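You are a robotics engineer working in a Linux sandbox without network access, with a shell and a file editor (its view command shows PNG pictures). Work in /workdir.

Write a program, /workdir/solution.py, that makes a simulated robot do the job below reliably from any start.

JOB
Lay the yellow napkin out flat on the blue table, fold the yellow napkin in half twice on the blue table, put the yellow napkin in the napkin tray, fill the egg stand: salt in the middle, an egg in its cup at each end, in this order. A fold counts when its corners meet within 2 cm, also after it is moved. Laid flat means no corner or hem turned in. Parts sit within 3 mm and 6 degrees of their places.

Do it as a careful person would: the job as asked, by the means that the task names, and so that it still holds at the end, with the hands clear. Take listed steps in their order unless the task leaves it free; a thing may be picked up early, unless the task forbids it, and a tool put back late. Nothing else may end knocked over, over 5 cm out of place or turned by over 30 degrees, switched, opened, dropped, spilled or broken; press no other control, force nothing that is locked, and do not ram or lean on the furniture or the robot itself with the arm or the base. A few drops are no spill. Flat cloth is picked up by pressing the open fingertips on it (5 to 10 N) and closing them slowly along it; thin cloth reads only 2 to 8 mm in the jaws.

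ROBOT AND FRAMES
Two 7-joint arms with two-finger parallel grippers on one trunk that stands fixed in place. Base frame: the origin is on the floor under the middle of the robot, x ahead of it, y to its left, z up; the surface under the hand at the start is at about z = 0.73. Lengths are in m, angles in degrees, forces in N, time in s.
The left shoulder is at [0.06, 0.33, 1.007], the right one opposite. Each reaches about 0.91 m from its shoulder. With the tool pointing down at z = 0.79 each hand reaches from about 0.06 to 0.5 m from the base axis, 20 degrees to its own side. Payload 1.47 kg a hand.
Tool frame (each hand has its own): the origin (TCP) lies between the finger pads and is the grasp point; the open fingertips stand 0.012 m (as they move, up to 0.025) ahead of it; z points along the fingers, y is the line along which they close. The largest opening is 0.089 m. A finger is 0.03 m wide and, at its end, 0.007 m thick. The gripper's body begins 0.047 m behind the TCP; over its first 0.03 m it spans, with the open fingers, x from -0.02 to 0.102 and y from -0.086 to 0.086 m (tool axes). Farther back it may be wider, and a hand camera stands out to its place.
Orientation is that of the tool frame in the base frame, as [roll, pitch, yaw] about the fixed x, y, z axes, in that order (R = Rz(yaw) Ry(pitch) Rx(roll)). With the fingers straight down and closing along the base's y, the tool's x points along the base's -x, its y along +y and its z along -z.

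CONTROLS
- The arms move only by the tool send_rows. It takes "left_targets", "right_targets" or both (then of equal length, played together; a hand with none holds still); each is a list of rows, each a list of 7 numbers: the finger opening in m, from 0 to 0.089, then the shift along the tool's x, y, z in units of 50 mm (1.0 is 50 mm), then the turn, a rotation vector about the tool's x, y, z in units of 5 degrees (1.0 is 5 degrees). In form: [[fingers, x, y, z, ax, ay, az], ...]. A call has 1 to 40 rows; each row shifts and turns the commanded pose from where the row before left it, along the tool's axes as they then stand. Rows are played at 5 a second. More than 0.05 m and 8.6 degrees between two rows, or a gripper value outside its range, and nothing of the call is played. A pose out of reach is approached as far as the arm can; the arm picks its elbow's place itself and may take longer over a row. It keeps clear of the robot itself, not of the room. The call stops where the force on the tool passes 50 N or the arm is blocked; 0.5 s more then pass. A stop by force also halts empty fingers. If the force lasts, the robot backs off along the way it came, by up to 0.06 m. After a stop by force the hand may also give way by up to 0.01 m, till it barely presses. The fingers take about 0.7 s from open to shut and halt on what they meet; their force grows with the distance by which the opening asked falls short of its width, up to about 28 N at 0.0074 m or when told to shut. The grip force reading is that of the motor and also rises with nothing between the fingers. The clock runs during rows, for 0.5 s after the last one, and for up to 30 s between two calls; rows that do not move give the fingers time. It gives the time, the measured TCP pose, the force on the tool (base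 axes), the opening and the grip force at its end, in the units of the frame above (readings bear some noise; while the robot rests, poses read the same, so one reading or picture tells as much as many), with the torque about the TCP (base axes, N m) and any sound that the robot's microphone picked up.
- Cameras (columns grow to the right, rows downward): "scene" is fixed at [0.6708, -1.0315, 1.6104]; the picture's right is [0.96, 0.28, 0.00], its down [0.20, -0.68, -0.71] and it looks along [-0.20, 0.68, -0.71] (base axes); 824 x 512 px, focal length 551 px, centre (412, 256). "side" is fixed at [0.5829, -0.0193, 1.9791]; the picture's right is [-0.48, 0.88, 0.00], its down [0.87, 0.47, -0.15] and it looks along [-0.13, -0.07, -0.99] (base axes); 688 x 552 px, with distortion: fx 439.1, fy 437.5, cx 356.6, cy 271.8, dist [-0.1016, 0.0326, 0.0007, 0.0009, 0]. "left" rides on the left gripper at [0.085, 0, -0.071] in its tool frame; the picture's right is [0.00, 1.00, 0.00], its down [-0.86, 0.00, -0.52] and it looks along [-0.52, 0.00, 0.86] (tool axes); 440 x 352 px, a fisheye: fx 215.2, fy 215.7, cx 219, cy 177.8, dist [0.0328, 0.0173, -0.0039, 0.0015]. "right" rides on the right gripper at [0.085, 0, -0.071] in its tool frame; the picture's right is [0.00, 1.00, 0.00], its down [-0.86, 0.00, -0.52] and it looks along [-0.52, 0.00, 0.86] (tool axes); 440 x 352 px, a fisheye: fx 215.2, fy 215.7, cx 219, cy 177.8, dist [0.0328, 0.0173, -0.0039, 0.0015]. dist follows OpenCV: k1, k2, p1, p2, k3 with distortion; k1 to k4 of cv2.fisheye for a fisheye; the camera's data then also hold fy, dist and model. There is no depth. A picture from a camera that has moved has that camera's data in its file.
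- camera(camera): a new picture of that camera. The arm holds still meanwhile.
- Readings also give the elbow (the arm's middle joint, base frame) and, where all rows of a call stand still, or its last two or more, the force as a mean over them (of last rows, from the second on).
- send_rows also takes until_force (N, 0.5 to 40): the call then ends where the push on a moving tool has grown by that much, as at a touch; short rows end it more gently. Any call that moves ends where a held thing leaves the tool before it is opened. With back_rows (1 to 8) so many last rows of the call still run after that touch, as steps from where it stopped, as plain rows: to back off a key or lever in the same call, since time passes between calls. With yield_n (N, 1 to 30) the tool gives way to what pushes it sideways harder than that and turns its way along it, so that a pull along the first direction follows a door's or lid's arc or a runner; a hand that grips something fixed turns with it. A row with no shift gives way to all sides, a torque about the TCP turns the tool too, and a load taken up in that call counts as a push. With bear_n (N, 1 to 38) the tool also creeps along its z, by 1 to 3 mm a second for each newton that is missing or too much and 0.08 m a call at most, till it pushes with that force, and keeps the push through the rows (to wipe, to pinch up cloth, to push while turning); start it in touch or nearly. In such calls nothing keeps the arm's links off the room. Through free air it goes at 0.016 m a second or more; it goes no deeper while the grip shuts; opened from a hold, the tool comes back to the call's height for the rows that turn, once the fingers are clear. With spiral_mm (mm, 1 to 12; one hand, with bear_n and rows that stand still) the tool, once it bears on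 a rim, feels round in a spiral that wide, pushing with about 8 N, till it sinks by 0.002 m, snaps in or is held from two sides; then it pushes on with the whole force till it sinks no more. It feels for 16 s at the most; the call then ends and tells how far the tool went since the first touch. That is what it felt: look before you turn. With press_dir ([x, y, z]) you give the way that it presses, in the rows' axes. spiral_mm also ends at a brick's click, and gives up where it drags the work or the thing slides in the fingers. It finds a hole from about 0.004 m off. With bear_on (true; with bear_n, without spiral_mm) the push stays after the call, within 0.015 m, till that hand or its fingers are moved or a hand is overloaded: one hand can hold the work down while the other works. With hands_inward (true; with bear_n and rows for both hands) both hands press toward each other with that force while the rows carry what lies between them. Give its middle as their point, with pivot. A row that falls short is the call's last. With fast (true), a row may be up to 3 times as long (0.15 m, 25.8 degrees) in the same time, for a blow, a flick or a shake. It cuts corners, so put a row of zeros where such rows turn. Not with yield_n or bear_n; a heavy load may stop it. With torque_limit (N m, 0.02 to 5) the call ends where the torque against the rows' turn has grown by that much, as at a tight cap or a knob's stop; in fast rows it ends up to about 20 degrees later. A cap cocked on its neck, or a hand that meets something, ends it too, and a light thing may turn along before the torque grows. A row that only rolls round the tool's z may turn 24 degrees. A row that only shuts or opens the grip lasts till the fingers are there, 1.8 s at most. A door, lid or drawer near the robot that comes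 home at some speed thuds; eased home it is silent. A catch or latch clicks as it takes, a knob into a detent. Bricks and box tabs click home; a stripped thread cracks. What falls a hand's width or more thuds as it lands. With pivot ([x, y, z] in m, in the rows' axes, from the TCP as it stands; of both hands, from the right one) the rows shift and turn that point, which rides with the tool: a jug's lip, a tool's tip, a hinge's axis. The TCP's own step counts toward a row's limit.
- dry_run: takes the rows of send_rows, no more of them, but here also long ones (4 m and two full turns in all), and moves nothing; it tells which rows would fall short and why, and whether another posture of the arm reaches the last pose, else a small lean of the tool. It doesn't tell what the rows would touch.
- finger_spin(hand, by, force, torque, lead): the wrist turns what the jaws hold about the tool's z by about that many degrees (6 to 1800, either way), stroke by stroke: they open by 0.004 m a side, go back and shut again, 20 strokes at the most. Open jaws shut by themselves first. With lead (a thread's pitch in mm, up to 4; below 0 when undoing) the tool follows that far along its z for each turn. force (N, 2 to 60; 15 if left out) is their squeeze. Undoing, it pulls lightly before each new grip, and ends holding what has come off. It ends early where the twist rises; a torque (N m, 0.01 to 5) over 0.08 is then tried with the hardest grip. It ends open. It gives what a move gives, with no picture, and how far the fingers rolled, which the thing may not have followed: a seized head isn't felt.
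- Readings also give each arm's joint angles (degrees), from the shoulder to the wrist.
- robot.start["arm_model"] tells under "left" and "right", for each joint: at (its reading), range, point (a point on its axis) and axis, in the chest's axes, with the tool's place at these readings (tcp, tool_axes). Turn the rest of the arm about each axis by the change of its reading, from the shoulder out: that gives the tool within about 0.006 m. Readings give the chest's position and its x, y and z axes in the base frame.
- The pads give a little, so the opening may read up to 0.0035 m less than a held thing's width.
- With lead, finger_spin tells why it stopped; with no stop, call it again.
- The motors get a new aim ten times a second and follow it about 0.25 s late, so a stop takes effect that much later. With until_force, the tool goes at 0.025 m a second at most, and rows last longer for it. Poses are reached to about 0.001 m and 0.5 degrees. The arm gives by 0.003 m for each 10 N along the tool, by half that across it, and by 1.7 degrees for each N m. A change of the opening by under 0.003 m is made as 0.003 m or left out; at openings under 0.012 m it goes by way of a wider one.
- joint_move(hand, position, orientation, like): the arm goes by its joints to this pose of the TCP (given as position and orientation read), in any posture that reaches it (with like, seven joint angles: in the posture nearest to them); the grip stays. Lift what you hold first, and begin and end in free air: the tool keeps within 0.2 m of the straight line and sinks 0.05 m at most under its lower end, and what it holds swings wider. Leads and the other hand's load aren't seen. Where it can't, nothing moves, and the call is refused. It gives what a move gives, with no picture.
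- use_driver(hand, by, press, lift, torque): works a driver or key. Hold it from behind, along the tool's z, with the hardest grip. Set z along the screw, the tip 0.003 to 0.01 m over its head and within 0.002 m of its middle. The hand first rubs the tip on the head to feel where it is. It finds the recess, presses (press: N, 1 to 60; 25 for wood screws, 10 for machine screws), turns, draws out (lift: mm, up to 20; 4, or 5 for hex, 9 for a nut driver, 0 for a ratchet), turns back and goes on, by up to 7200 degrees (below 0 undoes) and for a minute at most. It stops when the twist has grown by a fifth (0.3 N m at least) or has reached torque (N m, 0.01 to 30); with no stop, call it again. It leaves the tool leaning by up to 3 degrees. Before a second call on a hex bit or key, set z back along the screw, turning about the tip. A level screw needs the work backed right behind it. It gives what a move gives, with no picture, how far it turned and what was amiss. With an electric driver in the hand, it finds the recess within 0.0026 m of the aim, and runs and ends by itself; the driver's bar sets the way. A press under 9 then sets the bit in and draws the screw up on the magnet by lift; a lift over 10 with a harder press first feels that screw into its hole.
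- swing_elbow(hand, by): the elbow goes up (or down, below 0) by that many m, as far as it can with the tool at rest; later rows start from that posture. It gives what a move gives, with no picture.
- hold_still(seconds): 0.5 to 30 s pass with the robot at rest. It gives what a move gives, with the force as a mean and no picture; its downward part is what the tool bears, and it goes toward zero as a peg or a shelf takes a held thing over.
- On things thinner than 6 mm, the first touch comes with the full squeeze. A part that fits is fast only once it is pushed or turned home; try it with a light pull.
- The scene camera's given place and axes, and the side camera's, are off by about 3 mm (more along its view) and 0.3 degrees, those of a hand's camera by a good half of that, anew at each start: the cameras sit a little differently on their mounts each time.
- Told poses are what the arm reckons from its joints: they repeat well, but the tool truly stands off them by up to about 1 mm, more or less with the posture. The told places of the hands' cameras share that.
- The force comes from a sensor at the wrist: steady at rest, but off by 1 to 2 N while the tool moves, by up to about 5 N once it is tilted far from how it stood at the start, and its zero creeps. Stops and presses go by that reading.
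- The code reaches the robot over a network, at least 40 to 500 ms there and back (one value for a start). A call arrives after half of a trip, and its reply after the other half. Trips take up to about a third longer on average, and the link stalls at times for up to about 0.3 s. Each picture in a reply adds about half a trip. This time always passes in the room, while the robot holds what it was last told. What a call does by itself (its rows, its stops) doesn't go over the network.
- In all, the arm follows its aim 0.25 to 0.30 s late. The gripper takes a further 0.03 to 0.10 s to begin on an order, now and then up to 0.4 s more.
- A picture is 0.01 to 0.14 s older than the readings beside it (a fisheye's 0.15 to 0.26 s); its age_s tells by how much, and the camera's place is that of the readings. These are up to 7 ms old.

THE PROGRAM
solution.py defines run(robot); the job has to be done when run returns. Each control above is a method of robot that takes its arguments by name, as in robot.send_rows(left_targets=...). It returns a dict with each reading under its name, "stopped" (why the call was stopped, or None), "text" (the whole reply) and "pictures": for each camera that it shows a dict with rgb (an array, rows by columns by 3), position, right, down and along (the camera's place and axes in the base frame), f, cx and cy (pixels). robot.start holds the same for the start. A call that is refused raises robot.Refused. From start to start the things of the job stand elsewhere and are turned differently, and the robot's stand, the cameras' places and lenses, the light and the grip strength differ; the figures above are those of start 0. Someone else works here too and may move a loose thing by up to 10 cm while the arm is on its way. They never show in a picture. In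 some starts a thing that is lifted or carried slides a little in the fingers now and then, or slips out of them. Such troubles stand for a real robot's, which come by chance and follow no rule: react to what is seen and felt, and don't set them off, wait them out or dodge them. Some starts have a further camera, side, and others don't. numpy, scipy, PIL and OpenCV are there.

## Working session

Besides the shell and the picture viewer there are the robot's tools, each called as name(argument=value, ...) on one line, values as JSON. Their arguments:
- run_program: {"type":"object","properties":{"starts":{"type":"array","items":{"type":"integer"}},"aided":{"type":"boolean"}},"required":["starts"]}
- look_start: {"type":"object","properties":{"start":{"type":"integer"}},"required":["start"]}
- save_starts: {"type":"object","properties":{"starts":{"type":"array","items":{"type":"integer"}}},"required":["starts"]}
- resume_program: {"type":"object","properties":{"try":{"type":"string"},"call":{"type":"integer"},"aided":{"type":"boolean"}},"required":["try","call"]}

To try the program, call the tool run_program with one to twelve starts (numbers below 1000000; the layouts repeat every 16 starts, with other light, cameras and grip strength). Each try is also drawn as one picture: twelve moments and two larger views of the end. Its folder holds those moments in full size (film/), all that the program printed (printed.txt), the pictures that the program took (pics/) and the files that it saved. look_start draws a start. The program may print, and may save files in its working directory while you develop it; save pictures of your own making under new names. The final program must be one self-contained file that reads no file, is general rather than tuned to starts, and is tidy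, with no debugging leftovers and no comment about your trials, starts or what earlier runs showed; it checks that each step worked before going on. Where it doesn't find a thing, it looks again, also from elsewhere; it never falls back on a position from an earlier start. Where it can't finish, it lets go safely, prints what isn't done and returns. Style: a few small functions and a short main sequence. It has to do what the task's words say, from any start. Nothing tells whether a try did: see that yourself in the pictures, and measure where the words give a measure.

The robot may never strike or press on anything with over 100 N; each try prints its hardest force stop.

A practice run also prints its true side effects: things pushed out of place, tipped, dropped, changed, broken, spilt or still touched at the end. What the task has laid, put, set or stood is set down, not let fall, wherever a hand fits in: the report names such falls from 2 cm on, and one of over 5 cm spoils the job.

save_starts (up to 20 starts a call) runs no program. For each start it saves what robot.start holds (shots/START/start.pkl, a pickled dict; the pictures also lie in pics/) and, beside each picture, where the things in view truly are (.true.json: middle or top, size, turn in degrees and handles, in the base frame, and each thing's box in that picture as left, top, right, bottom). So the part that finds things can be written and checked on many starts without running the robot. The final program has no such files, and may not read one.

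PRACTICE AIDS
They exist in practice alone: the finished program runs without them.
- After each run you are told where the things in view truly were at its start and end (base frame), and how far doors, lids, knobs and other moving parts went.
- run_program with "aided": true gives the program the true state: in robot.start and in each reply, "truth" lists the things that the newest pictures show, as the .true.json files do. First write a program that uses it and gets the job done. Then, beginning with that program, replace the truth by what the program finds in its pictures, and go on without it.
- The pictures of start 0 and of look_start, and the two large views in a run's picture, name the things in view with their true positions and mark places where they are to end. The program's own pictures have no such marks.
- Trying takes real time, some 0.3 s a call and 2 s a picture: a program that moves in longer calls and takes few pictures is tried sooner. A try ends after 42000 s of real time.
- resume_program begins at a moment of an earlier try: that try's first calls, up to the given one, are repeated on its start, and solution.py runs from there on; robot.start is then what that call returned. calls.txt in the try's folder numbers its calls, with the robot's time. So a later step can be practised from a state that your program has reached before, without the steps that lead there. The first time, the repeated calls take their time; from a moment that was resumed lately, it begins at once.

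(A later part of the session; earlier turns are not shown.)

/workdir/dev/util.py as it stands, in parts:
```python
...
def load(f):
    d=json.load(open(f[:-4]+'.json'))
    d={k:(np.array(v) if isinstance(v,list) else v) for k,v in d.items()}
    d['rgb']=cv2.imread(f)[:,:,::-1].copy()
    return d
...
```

```bash
cd /workdir && cat src/g_cloth.py src/y_debug.py src/z_main.py
```

```text
# ---------------------------------------------------------------- handling cloth

INSET = 0.015           # from a corner to the middle of the fingers
HELD = 0.0011           # the jaws read more than this with cloth between them
TUNE = dict(bite=0.02, margin=0.005, press=6)


class Grip:
    """A pinch across the cloth's edge: one finger starts just outside it, the other stands a bite inside."""

    def __init__(self, hand, edge, inward, yaw, bite=None, margin=None):
        bite, margin = bite or TUNE['bite'], margin or TUNE['margin']
        self.hand, self.inward, self.yaw, self.opening, self.bite = hand, inward, yaw, bite + margin, bite
        self.start, self.xy = edge + inward * (bite - margin) / 2, edge + inward * bite

    def room(self, table):
        fingers = resample(box(self.start, (self.opening + 0.02, 0.03), bearing(self.inward)), 16)
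        return min(table.room(fingers).min(), fingers[:, 0].min() + 0.006 - table.front)

    def slope(self):
        """How far the reach tips one fingertip over the other, as a sine."""
        return abs(tips_at(self.hand, self.xy, 0, self.yaw)[1][2, 1])


def tips_at(hand, xy, height, yaw):
    """The pose that puts the fingertips so high over this place on the table."""
    axes = reaching(hand, at(xy, TABLE + height + TIPS), yaw)
    return at(xy, TABLE + height + 0.015 * abs(axes[2, 0])) - TIPS * axes[:, 2], axes


def over(grips, height):
    return {g.hand: (*tips_at(g.hand, g.start, height, g.yaw), g.opening) for g in grips}


def slant_of(left, right):
    return (bearing(left - right) + 90) % 360 - 180


def two_grips(arms, table, edges, inwards, **bite):
    """Grips for both hands at two places on the edge, cameras turned away from each other; None if there are none."""
    choices = []
    for order in (1, -1):
        slant, grips = slant_of(*edges[::order]), []
        for hand, edge, inward in zip(HANDS, edges[::order], inwards[::order]):
            yaw = slant + 270 * SIDE[hand]
            if abs(yaw) > 310 and np.linalg.norm(edges[0] - edges[1]) > 0.24:
                yaw -= 180 * SIDE[hand]
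            grips.append(Grip(hand, edge, inward, yaw + (bearing(inward) - yaw) % 180 - 90, **bite))
        if abs(slant) < 115 and all(abs(g.yaw) < 338 and g.room(table) > 0 and g.slope() < 0.25 for g in grips):
            choices.append((max(g.slope() for g in grips) + 0.002 * abs(slant), grips))
    return next((grips for _, grips in sorted(choices, key=lambda c: c[0]) if arms.can(over(grips, 0.12), over(grips, 0))), None)


def holding(arms, hands):
    return [h for h in hands if arms.width(h) > HELD]


def pinch(arms, grips):
    """Gathers the cloth against the inner fingers and lifts it a little; lets go again unless every hand holds."""
    hands = [g.hand for g in grips]
    if arms.travel(over(grips, 0.12)) or arms.move(over(grips, 0.02), {**over(grips, 0.002), 'step': 0.009}):
        let_go(arms, hands)
        return False
    arms.move({'rows': 3}, {'rows': 4, **{g.hand: (tips_at(g.hand, g.xy, 0.002, g.yaw)[0], None, 0.0) for g in grips}}, bear_n=TUNE['press'])
    widths = [arms.width(h) for h in hands]
    peek(arms, hands, 'shut')
    arms.move({g.hand: tips_at(g.hand, g.xy + 0.012 * g.inward, 0.025, g.yaw) for g in grips}, step=0.012)
    log('pinch', TUNE, [(g.hand[0], np.round(g.xy, 3).tolist(), round(g.yaw), round(float(g.slope()), 2)) for g in grips], widths, [arms.width(h) for h in hands])
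    peek(arms, hands, 'lift')
    if holding(arms, hands) == hands:
        return True
    arms.move({g.hand: tips_at(g.hand, g.xy, 0.005, g.yaw) for g in grips}, step=0.015)
    let_go(arms, hands)
    return False


def let_go(arms, hands):
    arms.move({'rows': 2, **{h: (None, None, 0.035) for h in hands}}, {'step': 0.02, **{h: (arms.position(h) + UP * 0.04,) for h in hands}},
              {h: (at(arms.position(h), max(CLEAR, arms.position(h)[2] + 0.04)),) for h in hands})


def trail(arms, patch, hand, hang):
    """Hangs the napkin from one hand and trails it onto the table, away from the robot."""
    yaw = SIDE[hand] * min((90, 270), key=lambda y: abs(y - abs(np.degrees(pack(hand, UP, arms.axes(hand), 0)[6]))))
    lifted = at((arms.position(hand)[:2] + patch.centre) / 2, max(1.0, arms.position(hand)[2]))
    arms.move({hand: (lifted, reaching(hand, lifted, yaw))} if lifted[2] > arms.position(hand)[2] else {},
              {hand: tips_at(hand, patch.point(-0.16, 0), hang + 0.01, yaw)}, {'rows': 2})
    log('hung', arms.width(hand), napkin(arms, True))
    arms.move({hand: tips_at(hand, patch.point(0.13, 0), hang - 0.27, yaw)},
              {hand: tips_at(hand, patch.point(0.21, 0), 0.012, yaw)}, step=0.035)
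    let_go(arms, [hand])


def shake_out(arms, table, patch, outline, attempt):
    """Takes an open corner, else the tip that stands out farthest, and trails the napkin from it."""
    def merit(i):
        return np.linalg.norm(outline.rim[i] - outline.middle) + 0.1 * (i in outline.corners) - 0.1 * outline.rim[i][0]
    choices = []
    for i in sorted({*outline.tips, *range(0, len(outline.rim), 40)}, key=lambda i: -merit(i) - 0.03 * (i in outline.tips)):
        tip, inward = outline.rim[i], unit(outline.walk(i, 1)[25] + outline.walk(i, -1)[25] - 2 * outline.rim[i] + 0.02 * unit(outline.middle - outline.rim[i]))
        hand = min(HANDS, key=lambda h: np.linalg.norm(from_shoulder(h, at(tip, TABLE))))
        grip = Grip(hand, tip, inward, wrist_yaw(hand, bearing(inward) + 90), 0.034, 0.008)
        if grip.room(table) > 0 and grip.slope() < 0.25 and all(np.linalg.norm(grip.xy - g.xy) > 0.05 for g, _ in choices):
            choices.append((grip, 0.43 if i in outline.corners else 0.39))
    if not choices:
        raise Failed('there is no room to take hold of the napkin')
    grip, hang = choices[attempt % len(choices)]
    other = HANDS[grip.hand == 'left']
    arms.travel({other: aside(other, patch.centre)})
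    if not pinch(arms, [grip]):
        return False
    trail(arms, patch, grip.hand, hang)
    return True


def spread(arms, patch, grips, run, corner_side):
    """Lifts the napkin by a run of its hem, draws that taut and lays the napkin down, moving away from the robot."""
    if not pinch(arms, grips):
        return False
    left, right = (g.xy for g in grips)
    span, slant = np.linalg.norm(left - right), slant_of(left, right)
    turned = {g.hand: SIDE[g.hand] * min((90, 270), key=lambda y: abs(SIDE[g.hand] * y + slant - g.yaw)) for g in grips}

    def line(middle, height, yaw, length):
        return {h: tips_at(h, middle + SIDE[h] * heading(yaw + 90) * length / 2, height, yaw + turned[h]) for h in HANDS}
    whole = run > CLOTH - 0.04
    hang = np.hypot(CLOTH, CLOTH - run) - grips[0].bite
    far, offset = (CLOTH / 2 - grips[0].bite, 0) if whole else (CLOTH / 2 + 0.01, corner_side * max(0, 0.11 - span / 2))
    start, middle = patch.point(far - hang - 0.015, offset), (left + right) / 2 + 0.04 * grips[0].inward
    arms.move(line(middle, 0.15, slant, span - 0.004), *(
        line(middle + k * (start - middle), min(hang + 0.01, 0.15 + 0.4 * k), slant + k * (patch.yaw - slant), span - 0.004)
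        for k in (0.3, 0.55, 0.8, 1)), step=0.04)
    if len(holding(arms, HANDS)) == 2:
        arms.move(line(start, hang + 0.01, patch.yaw, min(span + 0.05, CLOTH)), step=0.005, until_force=2)
        log('stretched', span, np.linalg.norm(arms.position('left') - arms.position('right')), arms.state['left_force'], napkin(arms, True))
        span = np.linalg.norm(arms.position('left') - arms.position('right')) - 0.006
    if len(holding(arms, HANDS)) == 2:
        arms.move(line(start, hang, patch.yaw, span), line(patch.point(far - 0.03, offset), 0.025, patch.yaw, span),
                  {**line(patch.point(far, offset), 0.005, patch.yaw, span), 'step': 0.015}, step=0.035)
        peek(arms, HANDS, 'laid')
    elif holding(arms, HANDS):
        hand, = holding(arms, HANDS)
        other = HANDS[hand == 'left']
        arms.move({other: (arms.position(other) + [0, 0.05 * SIDE[other], 0.05], None, OPEN)}, {other: aside(other, patch.centre)})
        trail(arms, patch, hand, 0.4)
        return True
    let_go(arms, HANDS)
    return True


def spread_by_hem(arms, table, patch, outline):
    """Spreads the napkin by the longest run of hem that both hands can take; None if there is none."""
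    inset = round(INSET * 1000)
    for points, way in outline.hems():
        for run in range(len(points), max(105, len(points) - 90), -25):
            hem = points[:run]
            inwards = [way * normal(unit(b - a)) for a, b in ((hem[5], hem[50]), (hem[-55], hem[-8]))]
            grips = two_grips(arms, table, [hem[inset], hem[-inset]], inwards)
            if grips:
                corner = min(grips, key=lambda g: np.linalg.norm(g.xy - hem[0]))
                log('HEM', run, len(points))
                return spread(arms, patch, grips, min(CLOTH, run / 1000), SIDE[corner.hand])
    return None


def lay_out(arms, table, patch):
    misses = 0
    for attempt in range(8):
        outline = view_napkin(arms, table, patch.centre)
        if outline.is_flat():
            return outline
        retune()
        done = spread_by_hem(arms, table, patch, outline) if misses < 2 else None
        if done is None:
            log('TRAIL')
            done = shake_out(arms, table, patch, outline, misses)
        misses = 0 if done else misses + 1
    outline = view_napkin(arms, table, patch.centre)
    if outline.is_flat():
        return outline
    raise Failed('the napkin is not laid flat')


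def side_facing(outline, way):
    """The napkin's corners, counterclockwise, beginning with the side that faces this way."""
    corners = outline.quadrangle()
    return np.roll(corners, -np.argmax((corners + np.roll(corners, -1, 0)) @ way), 0)


def fold(arms, table, outline, ways):
    """Lays one side of the napkin onto the opposite one: the first of these sides that both hands can take."""
    for way in ways:
        a, b, c, d = side_facing(outline, way)
        ends = [a + INSET * unit(b - a), b - INSET * unit(b - a)]
        grips = two_grips(arms, table, ends, [normal(unit(b - a))] * 2)
        if grips:
            break
    else:
        raise Failed('there is no room to fold the napkin')
    if not pinch(arms, grips):
        return None
    goals = [d + INSET * unit(c - d), c - INSET * unit(c - d)]
    goals = {g.hand: min(goals, key=lambda p: np.linalg.norm(p - g.xy)) - g.bite * normal(unit(b - a)) for g in grips}
    rise = 0.36 * np.linalg.norm(d - a)
    arms.move(*({g.hand: tips_at(g.hand, g.xy + (goals[g.hand] - g.xy) * (1 - np.cos(t)) / 2, 0.008 + rise * np.sin(t), g.yaw)
                 for g in grips} for t in np.linspace(0.5, np.pi, 9)), step=0.03)
    peek(arms, HANDS, 'fold')
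    let_go(arms, HANDS)
    return way


def stow(arms, table, outline, way):
    """Draws the folded napkin by its side into the tray."""
    tray = table.one('tray')
    a, b, c, d = side_facing(outline, way)
    inward = normal(unit(b - a))
    grip = Grip('right', (a + b) / 2, inward, wrist_yaw('right', bearing(inward) + 90), 0.03, 0.006)
    arms.travel({'left': aside('left', outline.middle)})
    if not pinch(arms, [grip]):
        return False
    ahead = max((heading(tray.yaw + 90 * k) for k in range(4)), key=lambda v: v @ (unit(tray.xy - outline.middle) - inward))
    yaw = grip.yaw + np.degrees(np.arctan2(cross(-inward, ahead), -inward @ ahead))
    end = tray.xy + ahead * (CLOTH / 4 - grip.bite)
    arms.move({'right': tips_at('right', grip.xy, 0.06, grip.yaw)}, {'right': tips_at('right', tray.xy - 0.14 * ahead, 0.07, yaw)},
              {'right': tips_at('right', end - 0.02 * ahead, 0.05, yaw)}, {'right': tips_at('right', end, 0.014, yaw), 'step': 0.015}, step=0.025)
    peek(arms, ['right'], 'tray')
    let_go(arms, ['right'])
    return True

# ---- debugging
ARMS = []
NOTES = [0]
RNG = []


def log(*items):
    def short(v):
        if isinstance(v, (float, np.floating)):
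            return f'{v:.3f}'
        if isinstance(v, np.ndarray):
            return str(np.round(v, 4).tolist())
        if isinstance(v, dict) and 'own_corners' in v:
            return f"own={v['own_corners']} top={v['top_z']} open={v['lies_open']}"
        return v.split('; the commanded')[0][:200] if isinstance(v, str) else str(v)
    with open('log.txt', 'a') as f:
        f.write(f"{ARMS[0].state['time']:6.1f} " + ' '.join(short(v) for v in items) + '\n')


def napkin(arms, fresh=False):
    if fresh:
        arms.picture('scene')
    t = arms.state.get('truth') or []
    found = [o for o in (t['things'] if isinstance(t, dict) else t) if o['name'] == 'yellow napkin']
    return found[0] if found else None


def retune():
    if not RNG:
        RNG.append(np.random.default_rng(int(abs(ARMS[0].robot.start['left_position'][0]) * 1e4)))
    TUNE['bite'], TUNE['margin'] = [(0.016, 0.005), (0.022, 0.005), (0.03, 0.005), (0.026, -0.006), (0.034, -0.006)][RNG[0].integers(5)]


def peek(arms, hands, tag):
    NOTES[0] += 1
    crops = [arms.picture(h)['rgb'][140:290, 145:295, ::-1] for h in hands]
    im = cv2.resize(np.hstack(crops + [np.zeros_like(crops[0])] * (2 - len(crops))), None, fx=2, fy=2, interpolation=cv2.INTER_CUBIC)
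    cv2.putText(im, f"{arms.state['time']:.0f} {tag} {TUNE['bite']} {TUNE['margin']} {[round(arms.width(h) * 1000, 1) for h in hands]}", (5, 290), 0, .8, (0, 255, 0), 2)
    cv2.imwrite(f'peek_{NOTES[0]:02d}_{tag}.png', im)


def note(arms, o):
    pic = arms.state['pictures']['right']
    view = Overhead(pic, o.view.xy.mean((0, 1)), 0.26)
    im = np.ascontiguousarray(cv2.remap(pic['rgb'], view.uv, None, cv2.INTER_CUBIC)[::-1, ::-1, ::-1])
    px = lambda p: tuple(int(round(x)) for x in (np.array(im.shape[1::-1]) - 1 - (np.asarray(p[:2]) - view.origin)[::-1] / view.cell))
    for h, _ in o.hems():
        cv2.polylines(im, [np.array([px(p) for p in h])], False, (0, 0, 255), 1)
    for i in o.corners:
        cv2.putText(im, f'{o.corner_match(i):.2f}', px(o.rim[i]), 0, .7, (255, 255, 255), 2)
    n = napkin(arms)
    for p in n['own_corners'] if n else []:
        cv2.drawMarker(im, px(p), (0, 255, 0), 0, 12, 2)
    cv2.putText(im, f"t={arms.state['time']:.0f} a={o.spread:.2f}", (5, 510), 0, 1, (0, 0, 0), 2)
    NOTES[0] += 1
    cv2.imwrite(f'nap_{NOTES[0]:02d}.png', im)
    log('view', NOTES[0], o.spread, len(o.corners), np.round(o.sides(), 3), n)


def note_things(arms, view, found):
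    pic = [p for p in arms.state['pictures'].values()][-1]
    im = np.ascontiguousarray(cv2.remap(pic['rgb'], view.uv, None, cv2.INTER_CUBIC)[..., ::-1])
    names = {'cup': 'egg cup', 'egg': 'boiled egg', 'salt': 'salt shaker', 'holder': 'pulp egg holder', 'stand': 'egg stand', 'tray': 'tray'}
    NOTES[0] += 1
    for t in found:
        cv2.polylines(im, [np.round((view.silhouette(t.body()) - view.origin) / view.cell * 8).astype(np.int32)[:, ::-1]], True, (0, 0, 255), 1, cv2.LINE_AA, 3)
        T = arms.state.get('truth') or []
        T = [o.get('centre', o.get('top')) for o in (T['things'] if isinstance(T, dict) else T) if o['name'] == names[t.kind]]
        error = min((t.xy - c[:2] for c in T), key=np.linalg.norm) * 1000 if T else None
        log('seen', NOTES[0], t.kind, t.xy, 'lying' if t.lying else '', round(t.yaw), t.match, 'err', None if error is None else np.round(error, 1))
    cv2.imwrite(f'thing_{NOTES[0]:02d}.png', im[::-1, ::-1])


def run(robot):
    arms = Arms(robot)
    ARMS.append(arms)
    try:
        table = Table(arms)
        patch = choose_patch(table)
        log('patch', patch.centre, patch.yaw, [round(float(t.gap(resample(patch.corners)).min()), 3) for t in table.things if t.kind in BLOCKS])
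        clear_patch(arms, table, patch)
        outline = lay_out(arms, table, patch)
        for ways in ([-patch.left, patch.left], [-patch.away, patch.away]):
            for attempt in range(2):
                retune()
                way = fold(arms, table, outline, ways)
                outline = view_napkin(arms, table, patch.centre)
                if way is not None:
                    break
        stow(arms, table, outline, -patch.left)
        view_napkin(arms, table, table.one('tray').xy)
    except Exception:
        import traceback
        log(*traceback.format_exc().split('\n')[-6:])
```

```bash
cd /workdir && cat dev/naps.py && ls runs | head -40 && python3 dev/naps.py 200 runs/007_start0 runs/007_start1 runs/007_start2 runs/007_start3 runs/007_start4 runs/007_start5 && cp v/m.jpg v/m1.jpg && python3 dev/naps.py 200 runs/007_start6 runs/007_start7 runs/007_start8 runs/007_start9 runs/007_start10 runs/007_start12 && cp v/m.jpg v/m2.jpg
```

```text
"""one row of napkin views per run folder, labelled with the action that followed"""
import sys,glob,cv2,numpy as np,re
size=int(sys.argv[1]); rows=[]
for d in sys.argv[2:]:
    lines=open(d+'/log.txt').read().split('\n'); ims=[]
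    for k,l in enumerate(lines):
        m=re.search(r' view (\d+)',l)
        if not m: continue
        nxt=[]
        for x in lines[k+1:]:
            if ' view ' in x: break
            w=x.split()
            if len(w)>1 and w[1].isupper(): nxt.append(w[1][:5]+(w[2] if w[1]=='HEM' else ''))
        im=cv2.resize(cv2.imread(f'{d}/nap_{int(m[1]):02d}.png'),(size,size),interpolation=cv2.INTER_AREA)
        cv2.putText(im,d.split('start')[1]+' '+' '.join(nxt[:3]),(2,14),0,.48,(0,0,160),1,cv2.LINE_AA); ims.append(im)
    rows.append(ims)
n=min(max(map(len,rows)),1980//size)
out=[]
for r in rows:
    for j in range(0,len(r),n):
        part=r[j:j+n]; out.append(np.hstack(part+[np.zeros((size,size,3),np.uint8)]*(n-len(part))))
cv2.imwrite('/workdir/v/m.jpg',np.vstack(out))
002_start0
003_start0
003_start2
003_start3
003_start5
003_start8
003_start9
004_start0
004_start1
004_start10
004_start12
004_start14
004_start15
004_start2
004_start4
004_start6
004_start7
005_start0
005_start1
005_start10
005_start12
005_start3
005_start4
006_start0
007_start0
007_start1
007_start10
007_start12
007_start2
007_start3
007_start4
007_start5
007_start6
007_start7
007_start8
007_start9
```

View /workdir/v/m1.jpg

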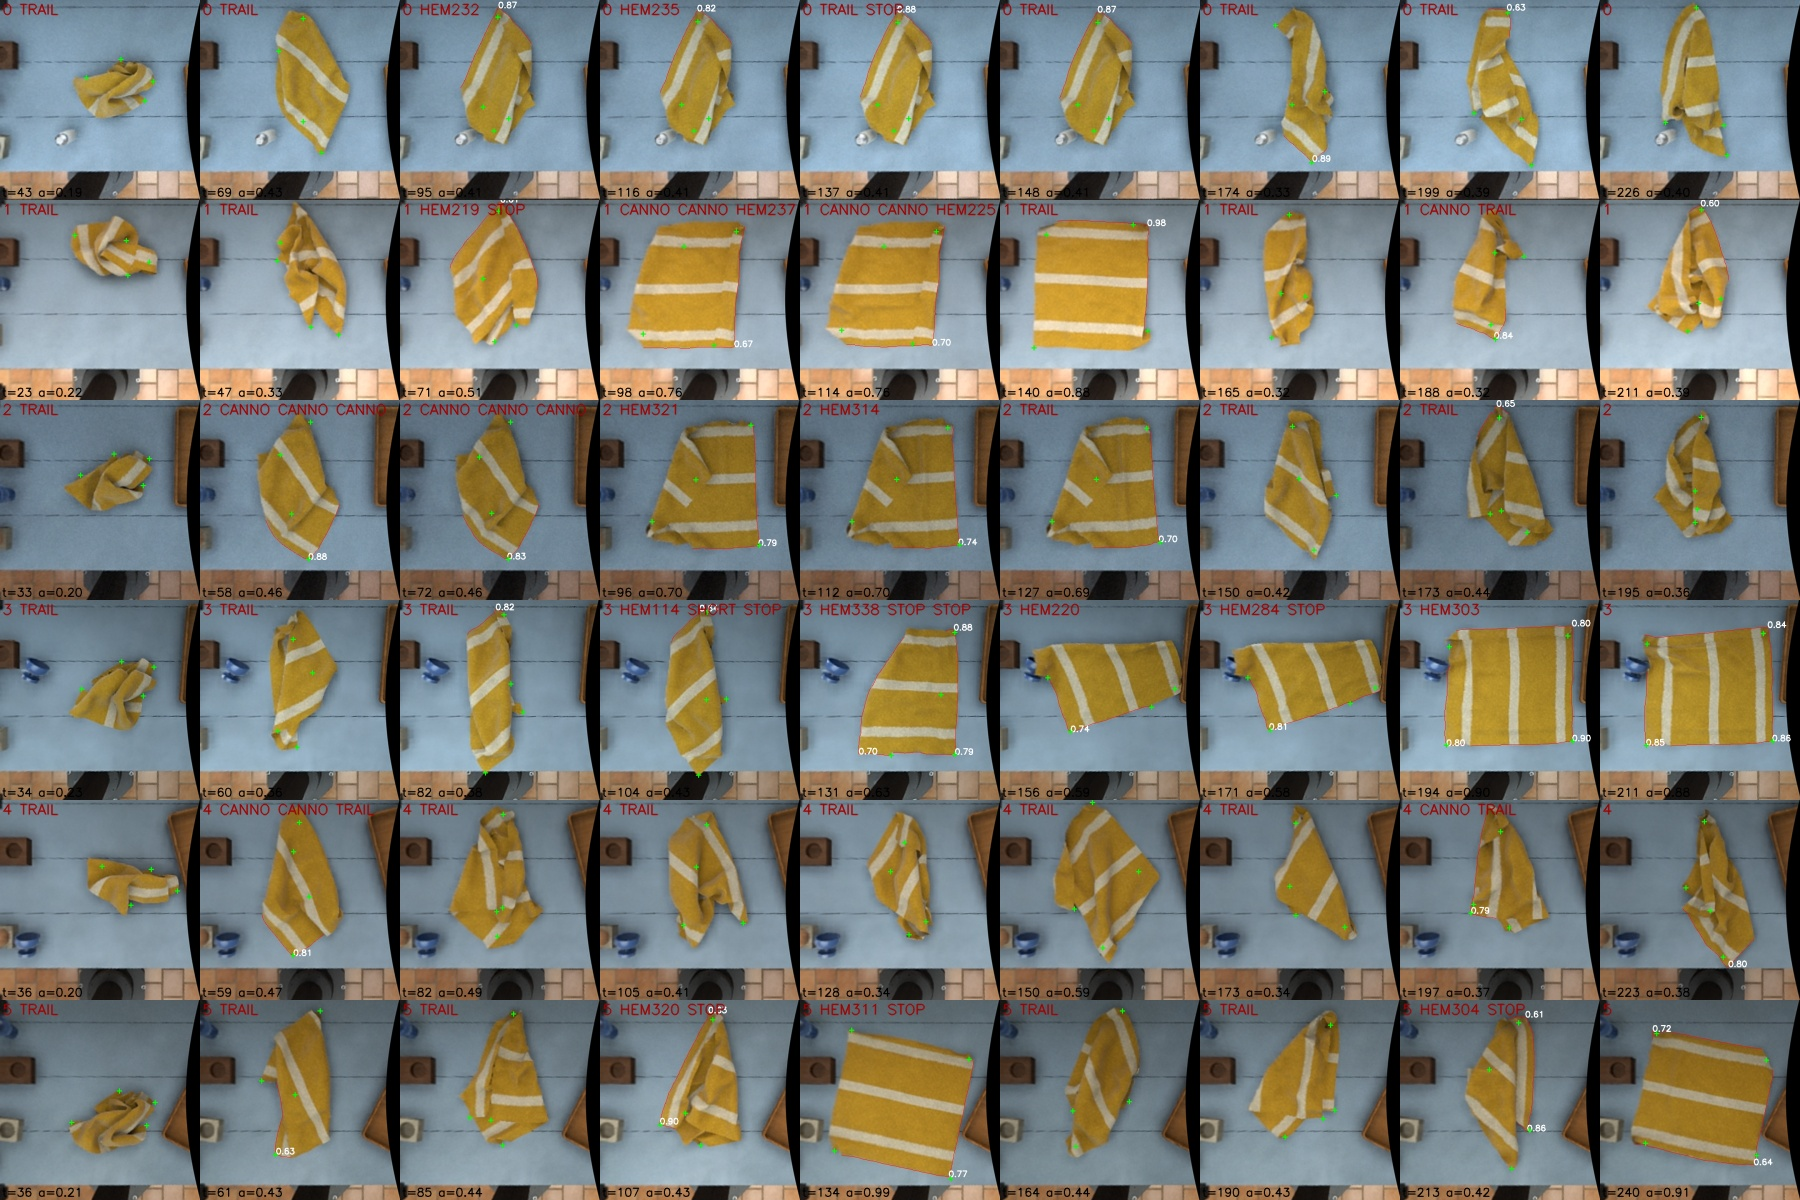

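View /workdir/v/m2.jpg

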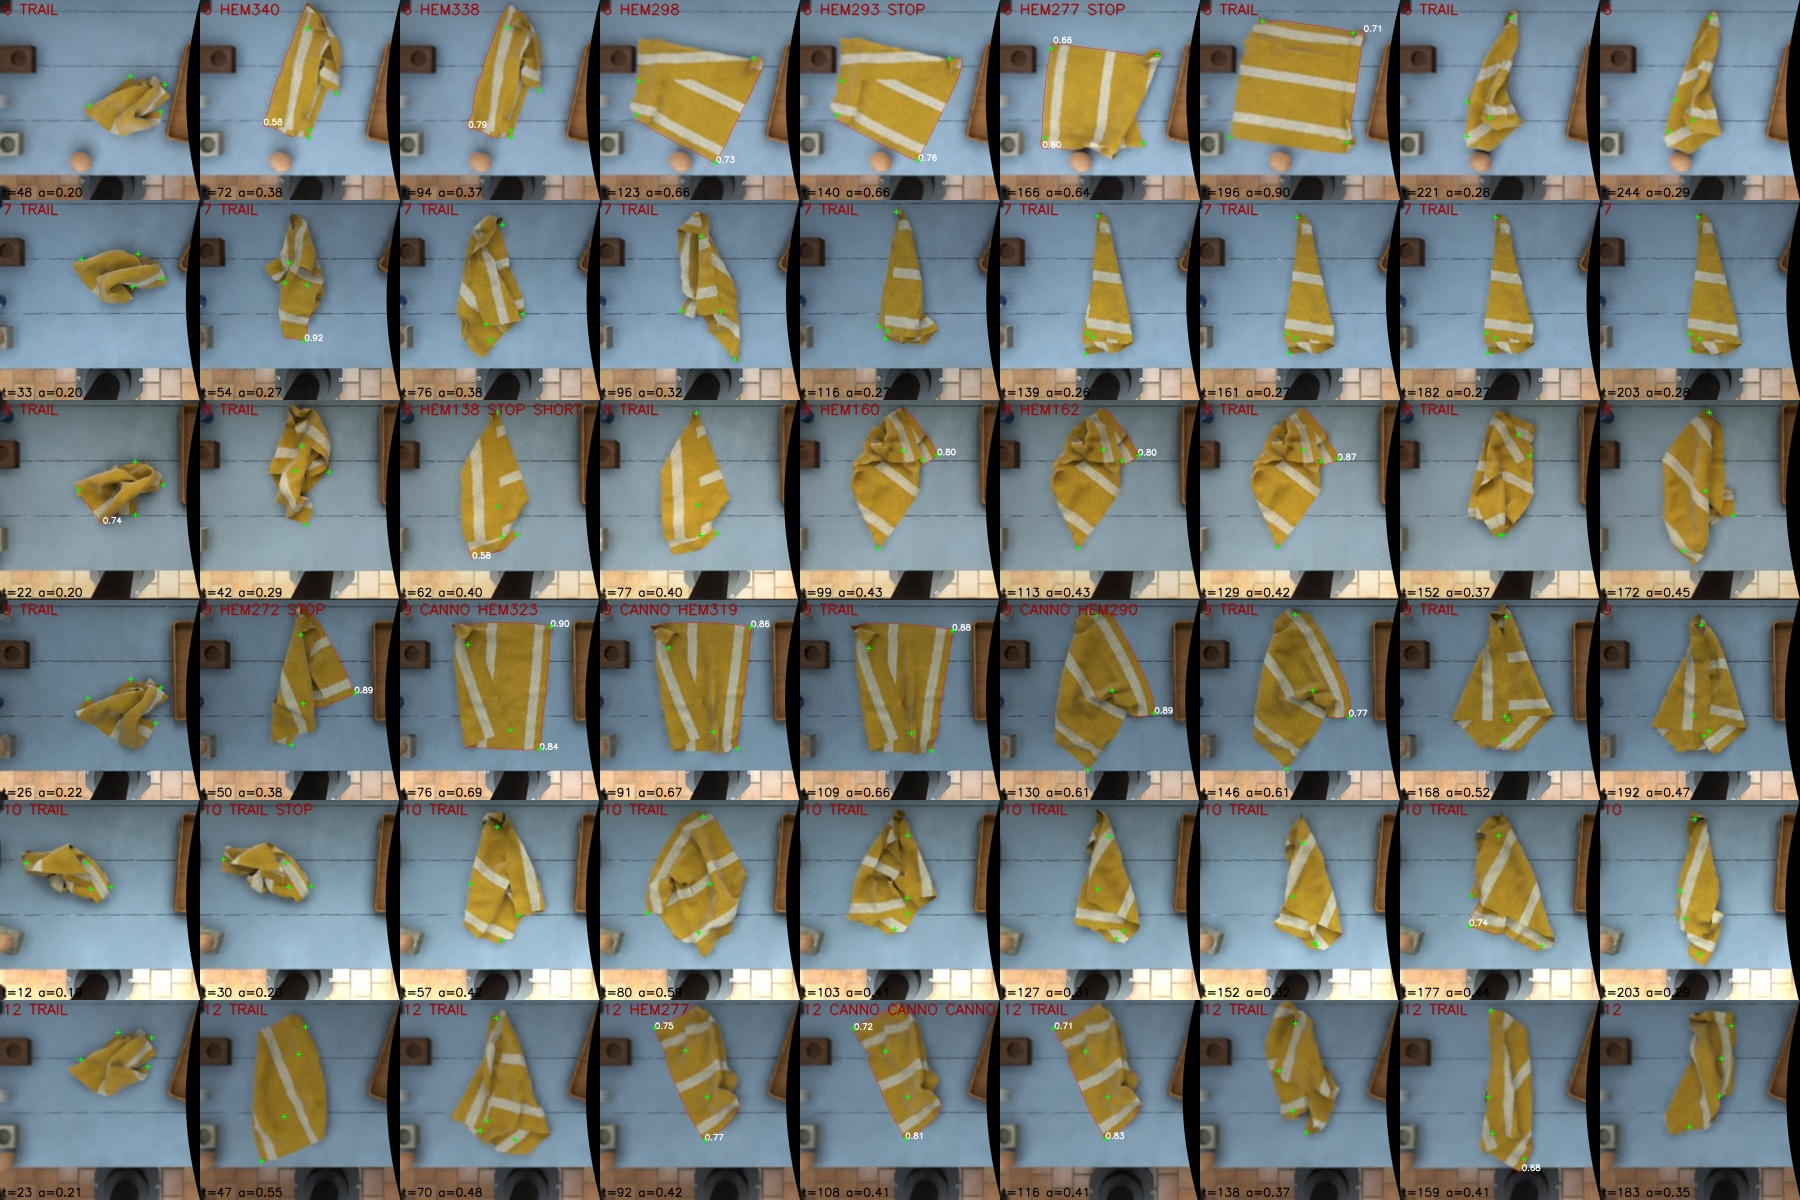

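```bash
cd /workdir && for s in 1 3 5 6; do echo == $s; grep -E "view|pinch|stretched" runs/007_start$s/log.txt | grep -vE "bite': 0.034, 'margin': 0.008" | cut -c1-260 | tail -14; done; python3 - <<'E'
import json
t=json.load(open('/workdir/shots/0/pics/000_scene.true.json'))
T=t['things'] if isinstance(t,dict) else t
for o in T:
    if 'napkin' in o['name'] or 'stand' in o['name'] or 'egg' in o['name'] or 'salt' in o['name']: print(o)
if isinstance(t,dict): print({k:v for k,v in t.items() if k!='things'})
E
```

```text
== 1
  80.6 pinch {'bite': 0.026, 'margin': -0.006, 'press': 6} [('l', [0.631, -0.033], 329, 0.0), ('r', [0.775, -0.147], -221, 0.14)] [0.0076, 0.002] [0.002, 0.002]
  87.2 stretched 0.183 0.198 [0.0, -0.8, -0.1] own=[[0.381, -0.082, 1.01], [0.386, -0.01, 0.755], [0.32, -0.178, 0.771], [0.386, -0.233, 1.068]] top=1.072 open=0.13
  97.7 view 12 0.765 1 [0.334, 0.235, 0.329, 0.297] own=[[0.688, -0.095, 0.731], [0.46, 0.011, 0.731], [0.429, -0.172, 0.732], [0.725, -0.231, 0.741]] top=0.753 open=0.73
 107.5 pinch {'bite': 0.026, 'margin': -0.006, 'press': 6} [('l', [0.45, -0.004], 269, 0.0), ('r', [0.451, -0.21], -271, 0.0)] [0.0013, 0.0] [0.0007, 0.0]
 114.1 view 15 0.755 1 [0.334, 0.233, 0.321, 0.3] own=[[0.687, -0.095, 0.731], [0.47, 0.016, 0.731], [0.433, -0.169, 0.732], [0.725, -0.23, 0.741]] top=0.753 open=0.71
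 123.7 pinch {'bite': 0.016, 'margin': 0.005, 'press': 6} [('l', [0.448, -0.013], 264, 0.0), ('r', [0.448, -0.204], -268, 0.0)] [0.0016, 0.0016] [0.0016, 0.0016]
 129.6 stretched 0.191 0.218 [0.1, -1.3, -0.3] own=[[0.344, 0.017, 0.773], [0.357, 0.006, 1.074], [0.38, -0.23, 1.086], [0.418, -0.233, 0.779]] top=1.086 open=0.09
 139.8 view 19 0.879 1 [0.332, 0.295, 0.332, 0.289] own=[[0.423, 0.035, 0.731], [0.718, 0.003, 0.757], [0.743, -0.223, 0.735], [0.467, -0.261, 0.731]] top=0.757 open=0.84
 150.6 pinch {'bite': 0.022, 'margin': 0.005, 'press': 6} [('r', [0.718, -0.234], -136, 0.0)] [0.0072] [0.0023]
 165.2 view 22 0.324 0 [0.142, 0.324, 0.149, 0.313] own=[[0.449, -0.063, 0.733], [0.565, -0.086, 0.759], [0.769, -0.108, 0.738], [0.557, -0.151, 0.731]] top=0.767 open=0.31
 175.1 pinch {'bite': 0.03, 'margin': 0.005, 'press': 6} [('r', [0.46, -0.097], -291, 0.0)] [0.002] [0.002]
 188.2 view 25 0.323 1 [0.172, 0.203, 0.328, 0.17] own=[[0.661, -0.198, 0.731], [0.446, -0.124, 0.741], [0.484, -0.113, 0.737], [0.67, -0.123, 0.731]] top=0.773 open=0.3
 198.5 pinch {'bite': 0.03, 'margin': 0.005, 'press': 6} [('r', [0.482, -0.114], -260, 0.0)] [0.002] [0.002]
 211.3 view 28 0.388 1 [0.212, 0.184, 0.361, 0.207] own=[[0.55, -0.19, 0.731], [0.782, -0.141, 0.744], [0.538, -0.133, 0.737], [0.466, -0.105, 0.742]] top=0.779 open=0.37
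== 3
 104.4 view 12 0.427 1 [0.364, 0.529, 0.67, 0.272] own=[[0.503, -0.252, 0.731], [0.729, -0.202, 0.739], [0.501, -0.199, 0.736], [0.305, -0.179, 0.733]] top=0.772 open=0.41
 113.1 pinch {'bite': 0.022, 'margin': 0.005, 'press': 6} [('l', [0.648, -0.13], 319, 0.01), ('r', [0.704, -0.19], -225, 0.0)] [0.0015, 0.0015] [0.0015, 0.0015]
 116.9 stretched 0.082 0.089 [-0.5, 0.0, 0.0] own=[[0.508, -0.251, 0.731], [0.686, -0.218, 0.773], [0.504, -0.2, 0.737], [0.31, -0.181, 0.733]] top=0.773 open=0.37
 130.6 view 16 0.630 3 [0.427, 0.272, 0.26, 0.292] own=[[0.359, -0.326, 0.731], [0.676, -0.326, 0.743], [0.514, -0.289, 0.731], [0.356, -0.16, 0.731]] top=0.757 open=0.6
 140.4 pinch {'bite': 0.03, 'margin': 0.005, 'press': 6} [('l', [0.371, -0.106], 174, 0.0), ('r', [0.636, -0.211], -215, 0.0)] [0.0029, 0.0029] [0.0021, 0.0029]
 146.8 stretched 0.285 0.316 [-0.2, -1.2, 0.0] own=[[0.303, -0.105, 0.844], [0.303, -0.405, 0.94], [0.317, -0.317, 0.89], [0.311, -0.01, 0.974]] top=1.061 open=0.11
 156.5 view 20 0.587 1 [0.484, 0.338, 0.256, 0.261] own=[[0.418, -0.105, 0.731], [0.53, -0.377, 0.765], [0.482, -0.318, 0.731], [0.558, -0.048, 0.782]] top=0.783 open=0.54
 164.9 pinch {'bite': 0.026, 'margin': -0.006, 'press': 6} [('l', [0.445, -0.111], 291, 0.0), ('r', [0.507, -0.291], -252, 0.0)] [0.0, 0.0] [0.0, 0.0]
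 171.1 view 23 0.575 1 [0.558, 0.411, 0.246, 0.254] own=[[0.422, -0.105, 0.731], [0.532, -0.38, 0.763], [0.491, -0.314, 0.731], [0.558, -0.048, 0.781]] top=0.783 open=0.53
 179.2 pinch {'bite': 0.034, 'margin': -0.006, 'press': 6} [('l', [0.457, -0.104], 291, 0.0), ('r', [0.543, -0.34], -247, 0.0)] [0.0015, 0.0021] [0.0015, 0.0021]
 184.7 stretched 0.251 0.258 [0.0, -1.0, 0.0] own=[[0.353, -0.045, 1.019], [0.333, -0.358, 1.032], [0.356, -0.362, 0.75], [0.376, -0.047, 0.746]] top=1.052 open=0.07
 193.9 view 27 0.904 3 [0.334, 0.307, 0.318, 0.301] own=[[0.639, -0.052, 0.743], [0.667, -0.359, 0.751], [0.393, -0.371, 0.732], [0.383, -0.044, 0.731]] top=0.751 open=0.86
 202.9 pinch {'bite': 0.026, 'margin': -0.006, 'press': 6} [('l', [0.657, -0.085], 273, 0.11), ('r', [0.666, -0.355], -269, 0.0)] [0.0015, 0.0] [0.0015, 0.0]
 210.6 view 30 0.875 3 [0.335, 0.305, 0.322, 0.278] own=[[0.646, -0.045, 0.751], [0.673, -0.347, 0.741], [0.393, -0.371, 0.732], [0.382, -0.044, 0.731]] top=0.752 open=0.84
== 5
  94.8 pinch {'bite': 0.03, 'margin': 0.005, 'press': 6} [('r', [0.693, -0.082], -299, 0.0)] [0.002] [0.002]
 107.3 view 12 0.428 2 [0.246, 0.421, 0.208, 0.209] own=[[0.457, -0.005, 0.731], [0.701, -0.076, 0.743], [0.427, 0.061, 0.733], [0.373, -0.044, 0.734]] top=0.769 open=0.43
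 116.6 pinch {'bite': 0.03, 'margin': 0.005, 'press': 6} [('l', [0.435, 0.03], 164, 0.0), ('r', [0.691, -0.089], -206, 0.0)] [0.0023, 0.0023] [0.0023, 0.0029]
 123.1 stretched 0.283 0.298 [-0.2, -0.7, 0.1] own=[[0.266, -0.16, 0.732], [0.282, -0.162, 1.046], [0.352, 0.154, 1.04], [0.337, 0.138, 0.74]] top=1.054 open=0.06
 133.5 view 16 0.987 1 [0.327, 0.331, 0.328, 0.333] own=[[0.288, -0.174, 0.731], [0.597, -0.222, 0.741], [0.673, 0.083, 0.732], [0.359, 0.128, 0.734]] top=0.747 open=0.96
 142.3 pinch {'bite': 0.034, 'margin': -0.006, 'press': 6} [('l', [0.313, -0.142], 169, 0.0), ('r', [0.586, -0.199], -191, 0.0)] [0.002, 0.002] [0.0016, 0.002]
 164.2 view 19 0.443 0 [0.445, 0.226, 0.336, 0.279] own=[[0.464, 0.028, 0.731], [0.724, -0.101, 0.736], [0.488, -0.119, 0.731], [0.372, 0.02, 0.731]] top=0.776 open=0.43
 174.1 pinch {'bite': 0.03, 'margin': 0.005, 'press': 6} [('l', [0.4, 0.015], 204, 0.0)] [0.0029] [0.0023]
 189.5 view 22 0.430 0 [0.205, 0.223, 0.422, 0.221] own=[[0.443, -0.103, 0.731], [0.396, -0.004, 0.744], [0.465, -0.133, 0.731], [0.686, -0.122, 0.736]] top=0.763 open=0.41
 200.8 pinch {'bite': 0.034, 'margin': -0.006, 'press': 6} [('l', [0.426, 0.003], 251, 0.0)] [0.0029] [0.0023]
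 213.3 view 25 0.421 2 [0.525, 0.281, 0.159, 0.185] own=[[0.571, -0.015, 0.731], [0.693, -0.091, 0.756], [0.413, -0.12, 0.747], [0.314, -0.073, 0.742]] top=0.772 open=0.41
 222.8 pinch {'bite': 0.016, 'margin': 0.005, 'press': 6} [('l', [0.427, -0.102], 172, 0.0), ('r', [0.688, -0.102], -161, 0.0)] [0.0012, 0.0072] [0.0012, 0.0016]
 229.4 stretched 0.262 0.271 [-0.4, -2.0, -0.2] own=[[0.315, -0.171, 0.735], [0.294, -0.154, 1.039], [0.322, 0.137, 1.06], [0.333, 0.131, 0.741]] top=1.062 open=0.09
 240.2 view 29 0.906 2 [0.31, 0.325, 0.304, 0.329] own=[[0.347, -0.189, 0.731], [0.595, -0.215, 0.731], [0.664, 0.07, 0.748], [0.379, 0.099, 0.742]] top=0.748 open=0.88
== 6
 112.7 stretched 0.298 0.330 [-0.2, 0.0, -0.2] own=[[0.38, 0.084, 0.941], [0.422, 0.109, 0.832], [0.388, -0.139, 0.741], [0.373, -0.211, 1.057]] top=1.057 open=0.19
 123.4 view 14 0.662 1 [0.307, 0.216, 0.264, 0.39] own=[[0.611, 0.063, 0.733], [0.523, 0.069, 0.73], [0.4, -0.136, 0.736], [0.67, -0.233, 0.763]] top=0.763 open=0.64
 132.7 pinch {'bite': 0.026, 'margin': -0.006, 'press': 6} [('l', [0.423, -0.12], 153, 0.0), ('r', [0.661, -0.234], -199, 0.0)] [0.0, 0.0028] [0.0, 0.0015]
 139.6 view 17 0.657 1 [0.282, 0.335, 0.229, 0.237] own=[[0.612, 0.057, 0.732], [0.523, 0.069, 0.73], [0.405, -0.142, 0.735], [0.669, -0.224, 0.739]] top=0.752 open=0.63
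 148.8 pinch {'bite': 0.034, 'margin': -0.006, 'press': 6} [('l', [0.431, -0.119], 156, 0.0), ('r', [0.663, -0.221], -192, 0.0)] [0.002, 0.0028] [0.002, 0.002]
 155.0 stretched 0.254 0.262 [-0.1, -0.3, 0.0] own=[[0.425, -0.213, 0.775], [0.423, 0.053, 0.735], [0.404, 0.081, 1.039], [0.364, -0.205, 1.039]] top=1.058 open=0.15
 165.7 view 21 0.639 2 [0.243, 0.281, 0.284, 0.241] own=[[0.45, -0.208, 0.731], [0.463, 0.049, 0.731], [0.695, 0.033, 0.738], [0.677, -0.244, 0.731]] top=0.771 open=0.62
 175.3 pinch {'bite': 0.034, 'margin': -0.006, 'press': 6} [('l', [0.451, 0.025], 177, 0.0), ('r', [0.69, 0.0], -191, 0.04)] [0.002, 0.0032] [0.002, 0.0015]
 182.4 stretched 0.240 0.262 [-0.3, -1.3, -0.1] own=[[0.43, 0.077, 0.731], [0.456, 0.037, 1.021], [0.407, -0.201, 1.037], [0.385, -0.186, 0.759]] top=1.049 open=0.09
 195.5 view 25 0.902 1 [0.322, 0.305, 0.323, 0.308] own=[[0.463, 0.088, 0.731], [0.767, 0.002, 0.731], [0.735, -0.234, 0.744], [0.452, -0.218, 0.746]] top=0.753 open=0.87
 206.3 pinch {'bite': 0.016, 'margin': 0.005, 'press': 6} [('r', [0.718, -0.235], -137, 0.0)] [0.0024] [0.0024]
 221.0 view 28 0.281 0 [0.242, 0.087, 1.249, 0.949] own=[[0.467, -0.009, 0.731], [0.556, -0.01, 0.736], [0.775, -0.124, 0.753], [0.515, -0.068, 0.742]] top=0.775 open=0.27
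 230.7 pinch {'bite': 0.03, 'margin': 0.005, 'press': 6} [('r', [0.765, -0.123], -289, 0.14)] [0.0024] [0.0028]
 243.7 view 31 0.288 0 [0.146, 0.256, 0.836, 0.466] own=[[0.479, -0.012, 0.731], [0.563, -0.031, 0.731], [0.776, -0.122, 0.747], [0.509, -0.077, 0.743]] top=0.768 open=0.28
{'name': 'yellow napkin', 'centre': [0.49, -0.239, 0.754], 'corners': [[0.493, -0.33, 0.753], [0.534, -0.315, 0.732], [0.501, -0.121, 0.737], [0.408, -0.177, 0.733]], 'top_z': 0.807, 'own_corners': [[0.557, -0.243, 0.731], [0.499, -0.328, 0.733], [0.45, -0.306, 0.731], [0.51, -0.154, 0.731]], 'lies_open': 0.19, 'box': [399, 239, 462, 308]}
{'name': 'egg cup', 'centre': [0.474, 0.206, 0.753], 'size': [0.052, 0.05, 0.047], 'yaw': -118.0, 'tilt': 0, 'foot_top_z': [0.73, 0.777], 'box': [460, 140, 480, 164]}
{'name': 'boiled egg', 'centre': [0.346, 0.148, 0.762], 'size': [0.042, 0.04, 0.056], 'yaw': -98.0, 'tilt': 0, 'foot_top_z': [0.734, 0.79], 'box': [409, 144, 426, 163]}
{'name': 'egg cup', 'centre': [0.442, -0.053, 0.753], 'size': [0.052, 0.05, 0.047], 'yaw': 177.0, 'tilt': 0, 'foot_top_z': [0.73, 0.777], 'box': [423, 196, 445, 223]}
{'name': 'boiled egg', 'centre': [0.454, 0.088, 0.758], 'size': [0.042, 0.04, 0.056], 'yaw': -89.0, 'tilt': 0, 'foot_top_z': [0.73, 0.786], 'box': [443, 165, 460, 186]}
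{'name': 'salt shaker', 'centre': [0.361, -0.059, 0.76], 'size': [0.031, 0.031, 0.061], 'yaw': 162.0, 'tilt': 0, 'foot_top_z': [0.73, 0.791], 'box': [393, 192, 406, 218]}
{'name': 'pulp egg holder', 'centre': [0.341, 0.111, 0.74], 'size': [0.128, 0.056, 0.02], 'yaw': -98.0, 'tilt': 0, 'foot_top_z': [0.73, 0.75], 'box': [392, 154, 431, 188]}
{'name': 'egg stand', 'centre': [0.565, 0.12, 0.74], 'size': [0.192, 0.068, 0.02], 'yaw': -90.0, 'tilt': 0, 'foot_top_z': [0.73, 0.75], 'box': [476, 155, 516, 210]}
{'name': 'napkin tray', 'centre': [0.43, -0.536, 0.744], 'size': [0.245, 0.245, 0.028], 'yaw': -84.0, 'tilt': 0, 'foot_top_z': [0.73, 0.758], 'box': [271, 316, 436, 459]}
{'time_s': 0.0}
```

```bash
cd /workdir && ls start0 start0/pics runs/007_start0 | head -60; cat runs/007_start0/printed.txt | head; head -30 runs/007_start3/log.txt | cut -c1-200
```

```text
runs/007_start0:
calls.txt
film
film.png
log.txt
nap_03.png
nap_06.png
nap_09.png
nap_12.png
nap_15.png
nap_16.png
nap_19.png
nap_22.png
nap_25.png
peek_04_shut.png
peek_05_lift.png
peek_07_shut.png
peek_08_lift.png
peek_10_shut.png
peek_11_lift.png
peek_13_shut.png
peek_14_lift.png
peek_17_shut.png
peek_18_lift.png
peek_20_shut.png
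peek_21_lift.png
peek_23_shut.png
peek_24_lift.png
pics
printed.txt
solution.py
thing_01.png
thing_02.png

start0:
pics

start0/pics:
000_left.json
000_left.png
000_right.json
000_right.png
000_scene.json
000_scene.png
000_side.json
000_side.png
   3.9 patch [0.501, -0.182] 0 [0.039, 0.071, 0.036]
   9.2 seen 1 egg [0.4231, -0.0629]  2 0.990 err [1.1, 0.1]
  13.4 picked egg 0.042 8.100 [-0.3, 0.2, 2.6]
  17.8 STOP stopped in row 6 (left hand): the force on the tool changed by as much as was asked
  17.8 set stopped in row 6 (left hand): the force on the tool changed by as much as was asked [0.0002, -0.0004, 0.0007] [0.1, -0.2, -0.7]
  21.2 seen 2 cup [0.5956, -0.032]  6 0.792 err [1.6, 1.0]
  24.3 picked cup 0.046 0.000 [0.2, -0.2, 0.4]
  29.1 set None [0.0003, -0.0005, -0.0046] [-0.1, 0.0, 0.2]
  34.5 view 3 0.231 0 [0.225, 0.142, 0.173, 0.19] own=[[0.6, -0.24, 0.731], [0.586, -0.324, 0.734], [0.511, -0.295, 0.731], [0.529, -0.136, 0.731]] top=0.802 open=0.23
  34.5 TRAIL
  43.9 pinch {'bite': 0.016, 'margin': 0.005, 'press': 6} [('r', [0.476, -0.136], -167, 0.0)] [0.0029] [0.0025]
  48.4 hung 0.003 own=[[0.316, -0.159, 0.819], [0.364, -0.187, 0.744], [0.41, -0.211, 0.915], [0.292, -0.159, 1.121]] top=1.147 open=0.12
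  59.6 view 6 0.364 0 [0.215, 0.127, 0.246, 0.485] own=[[0.42, -0.126, 0.737], [0.377, -0.175, 0.731], [0.571, -0.215, 0.731], [0.658, -0.165, 0.764]] top=0.764 open=0.35
  59.6 TRAIL
  69.7 pinch {'bite': 0.022, 'margin': 0.005, 'press': 6} [('r', [0.407, -0.157], -241, 0.0)] [0.0032] [0.0029]
  73.0 hung 0.003 own=[[0.351, -0.221, 0.819], [0.341, -0.183, 1.13], [0.354, -0.169, 0.877], [0.296, -0.232, 0.719]] top=1.142 open=0.13
  81.8 view 9 0.385 1 [0.327, 0.125, 0.773, 1.197] own=[[0.469, -0.244, 0.731], [0.722, -0.194, 0.743], [0.542, -0.211, 0.742], [0.311, -0.145, 0.733]] top=0.77 open=0.38
  81.8 TRAIL
  91.1 pinch {'bite': 0.016, 'margin': 0.005, 'press': 6} [('r', [0.701, -0.176], -263, 0.0)] [0.0087] [0.0084]
  95.2 hung 0.008 own=[[0.382, -0.232, 0.866], [0.339, -0.194, 1.188], [0.41, -0.202, 0.9], [0.312, -0.197, 0.739]] top=1.188 open=0.12
 104.4 view 12 0.427 1 [0.364, 0.529, 0.67, 0.272] own=[[0.503, -0.252, 0.731], [0.729, -0.202, 0.739], [0.501, -0.199, 0.736], [0.305, -0.179, 0.733]] top=0.772 open=0.41
 104.4 HEM 114 114
 113.1 SHORT {'left': [0.006, 0.006, -0.021], 'right': [0.006, 0.003, -0.023]} ['left hand out of reach, approached as far as the arm can: row 1 (row 1: the arm would meet the other arm; short by 0.00
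 113.1 pinch {'bite': 0.022, 'margin': 0.005, 'press': 6} [('l', [0.648, -0.13], 319, 0.01), ('r', [0.704, -0.19], -225, 0.0)] [0.0015, 0.0015] [0.0015, 0.0015]
 114.3 STOP stopped in row 1 (left hand): the arm was blocked (hand on the other arm)
 116.9 STOP stopped in row 10 (right hand): the force on the tool changed by as much as was asked (hand on the other arm)
 116.9 stretched 0.082 0.089 [-0.5, 0.0, 0.0] own=[[0.508, -0.251, 0.731], [0.686, -0.218, 0.773], [0.504, -0.2, 0.737], [0.31, -0.181, 0.733]] top=0.773 open=0.37
 130.6 view 16 0.630 3 [0.427, 0.272, 0.26, 0.292] own=[[0.359, -0.326, 0.731], [0.676, -0.326, 0.743], [0.514, -0.289, 0.731], [0.356, -0.16, 0.731]] top=0.757 open=0.6
 130.6 HEM 338 338
 140.4 pinch {'bite': 0.03, 'margin': 0.005, 'press': 6} [('l', [0.371, -0.106], 174, 0.0), ('r', [0.636, -0.211], -215, 0.0)] [0.0029, 0.0029] [0.0021, 0.0029]
```

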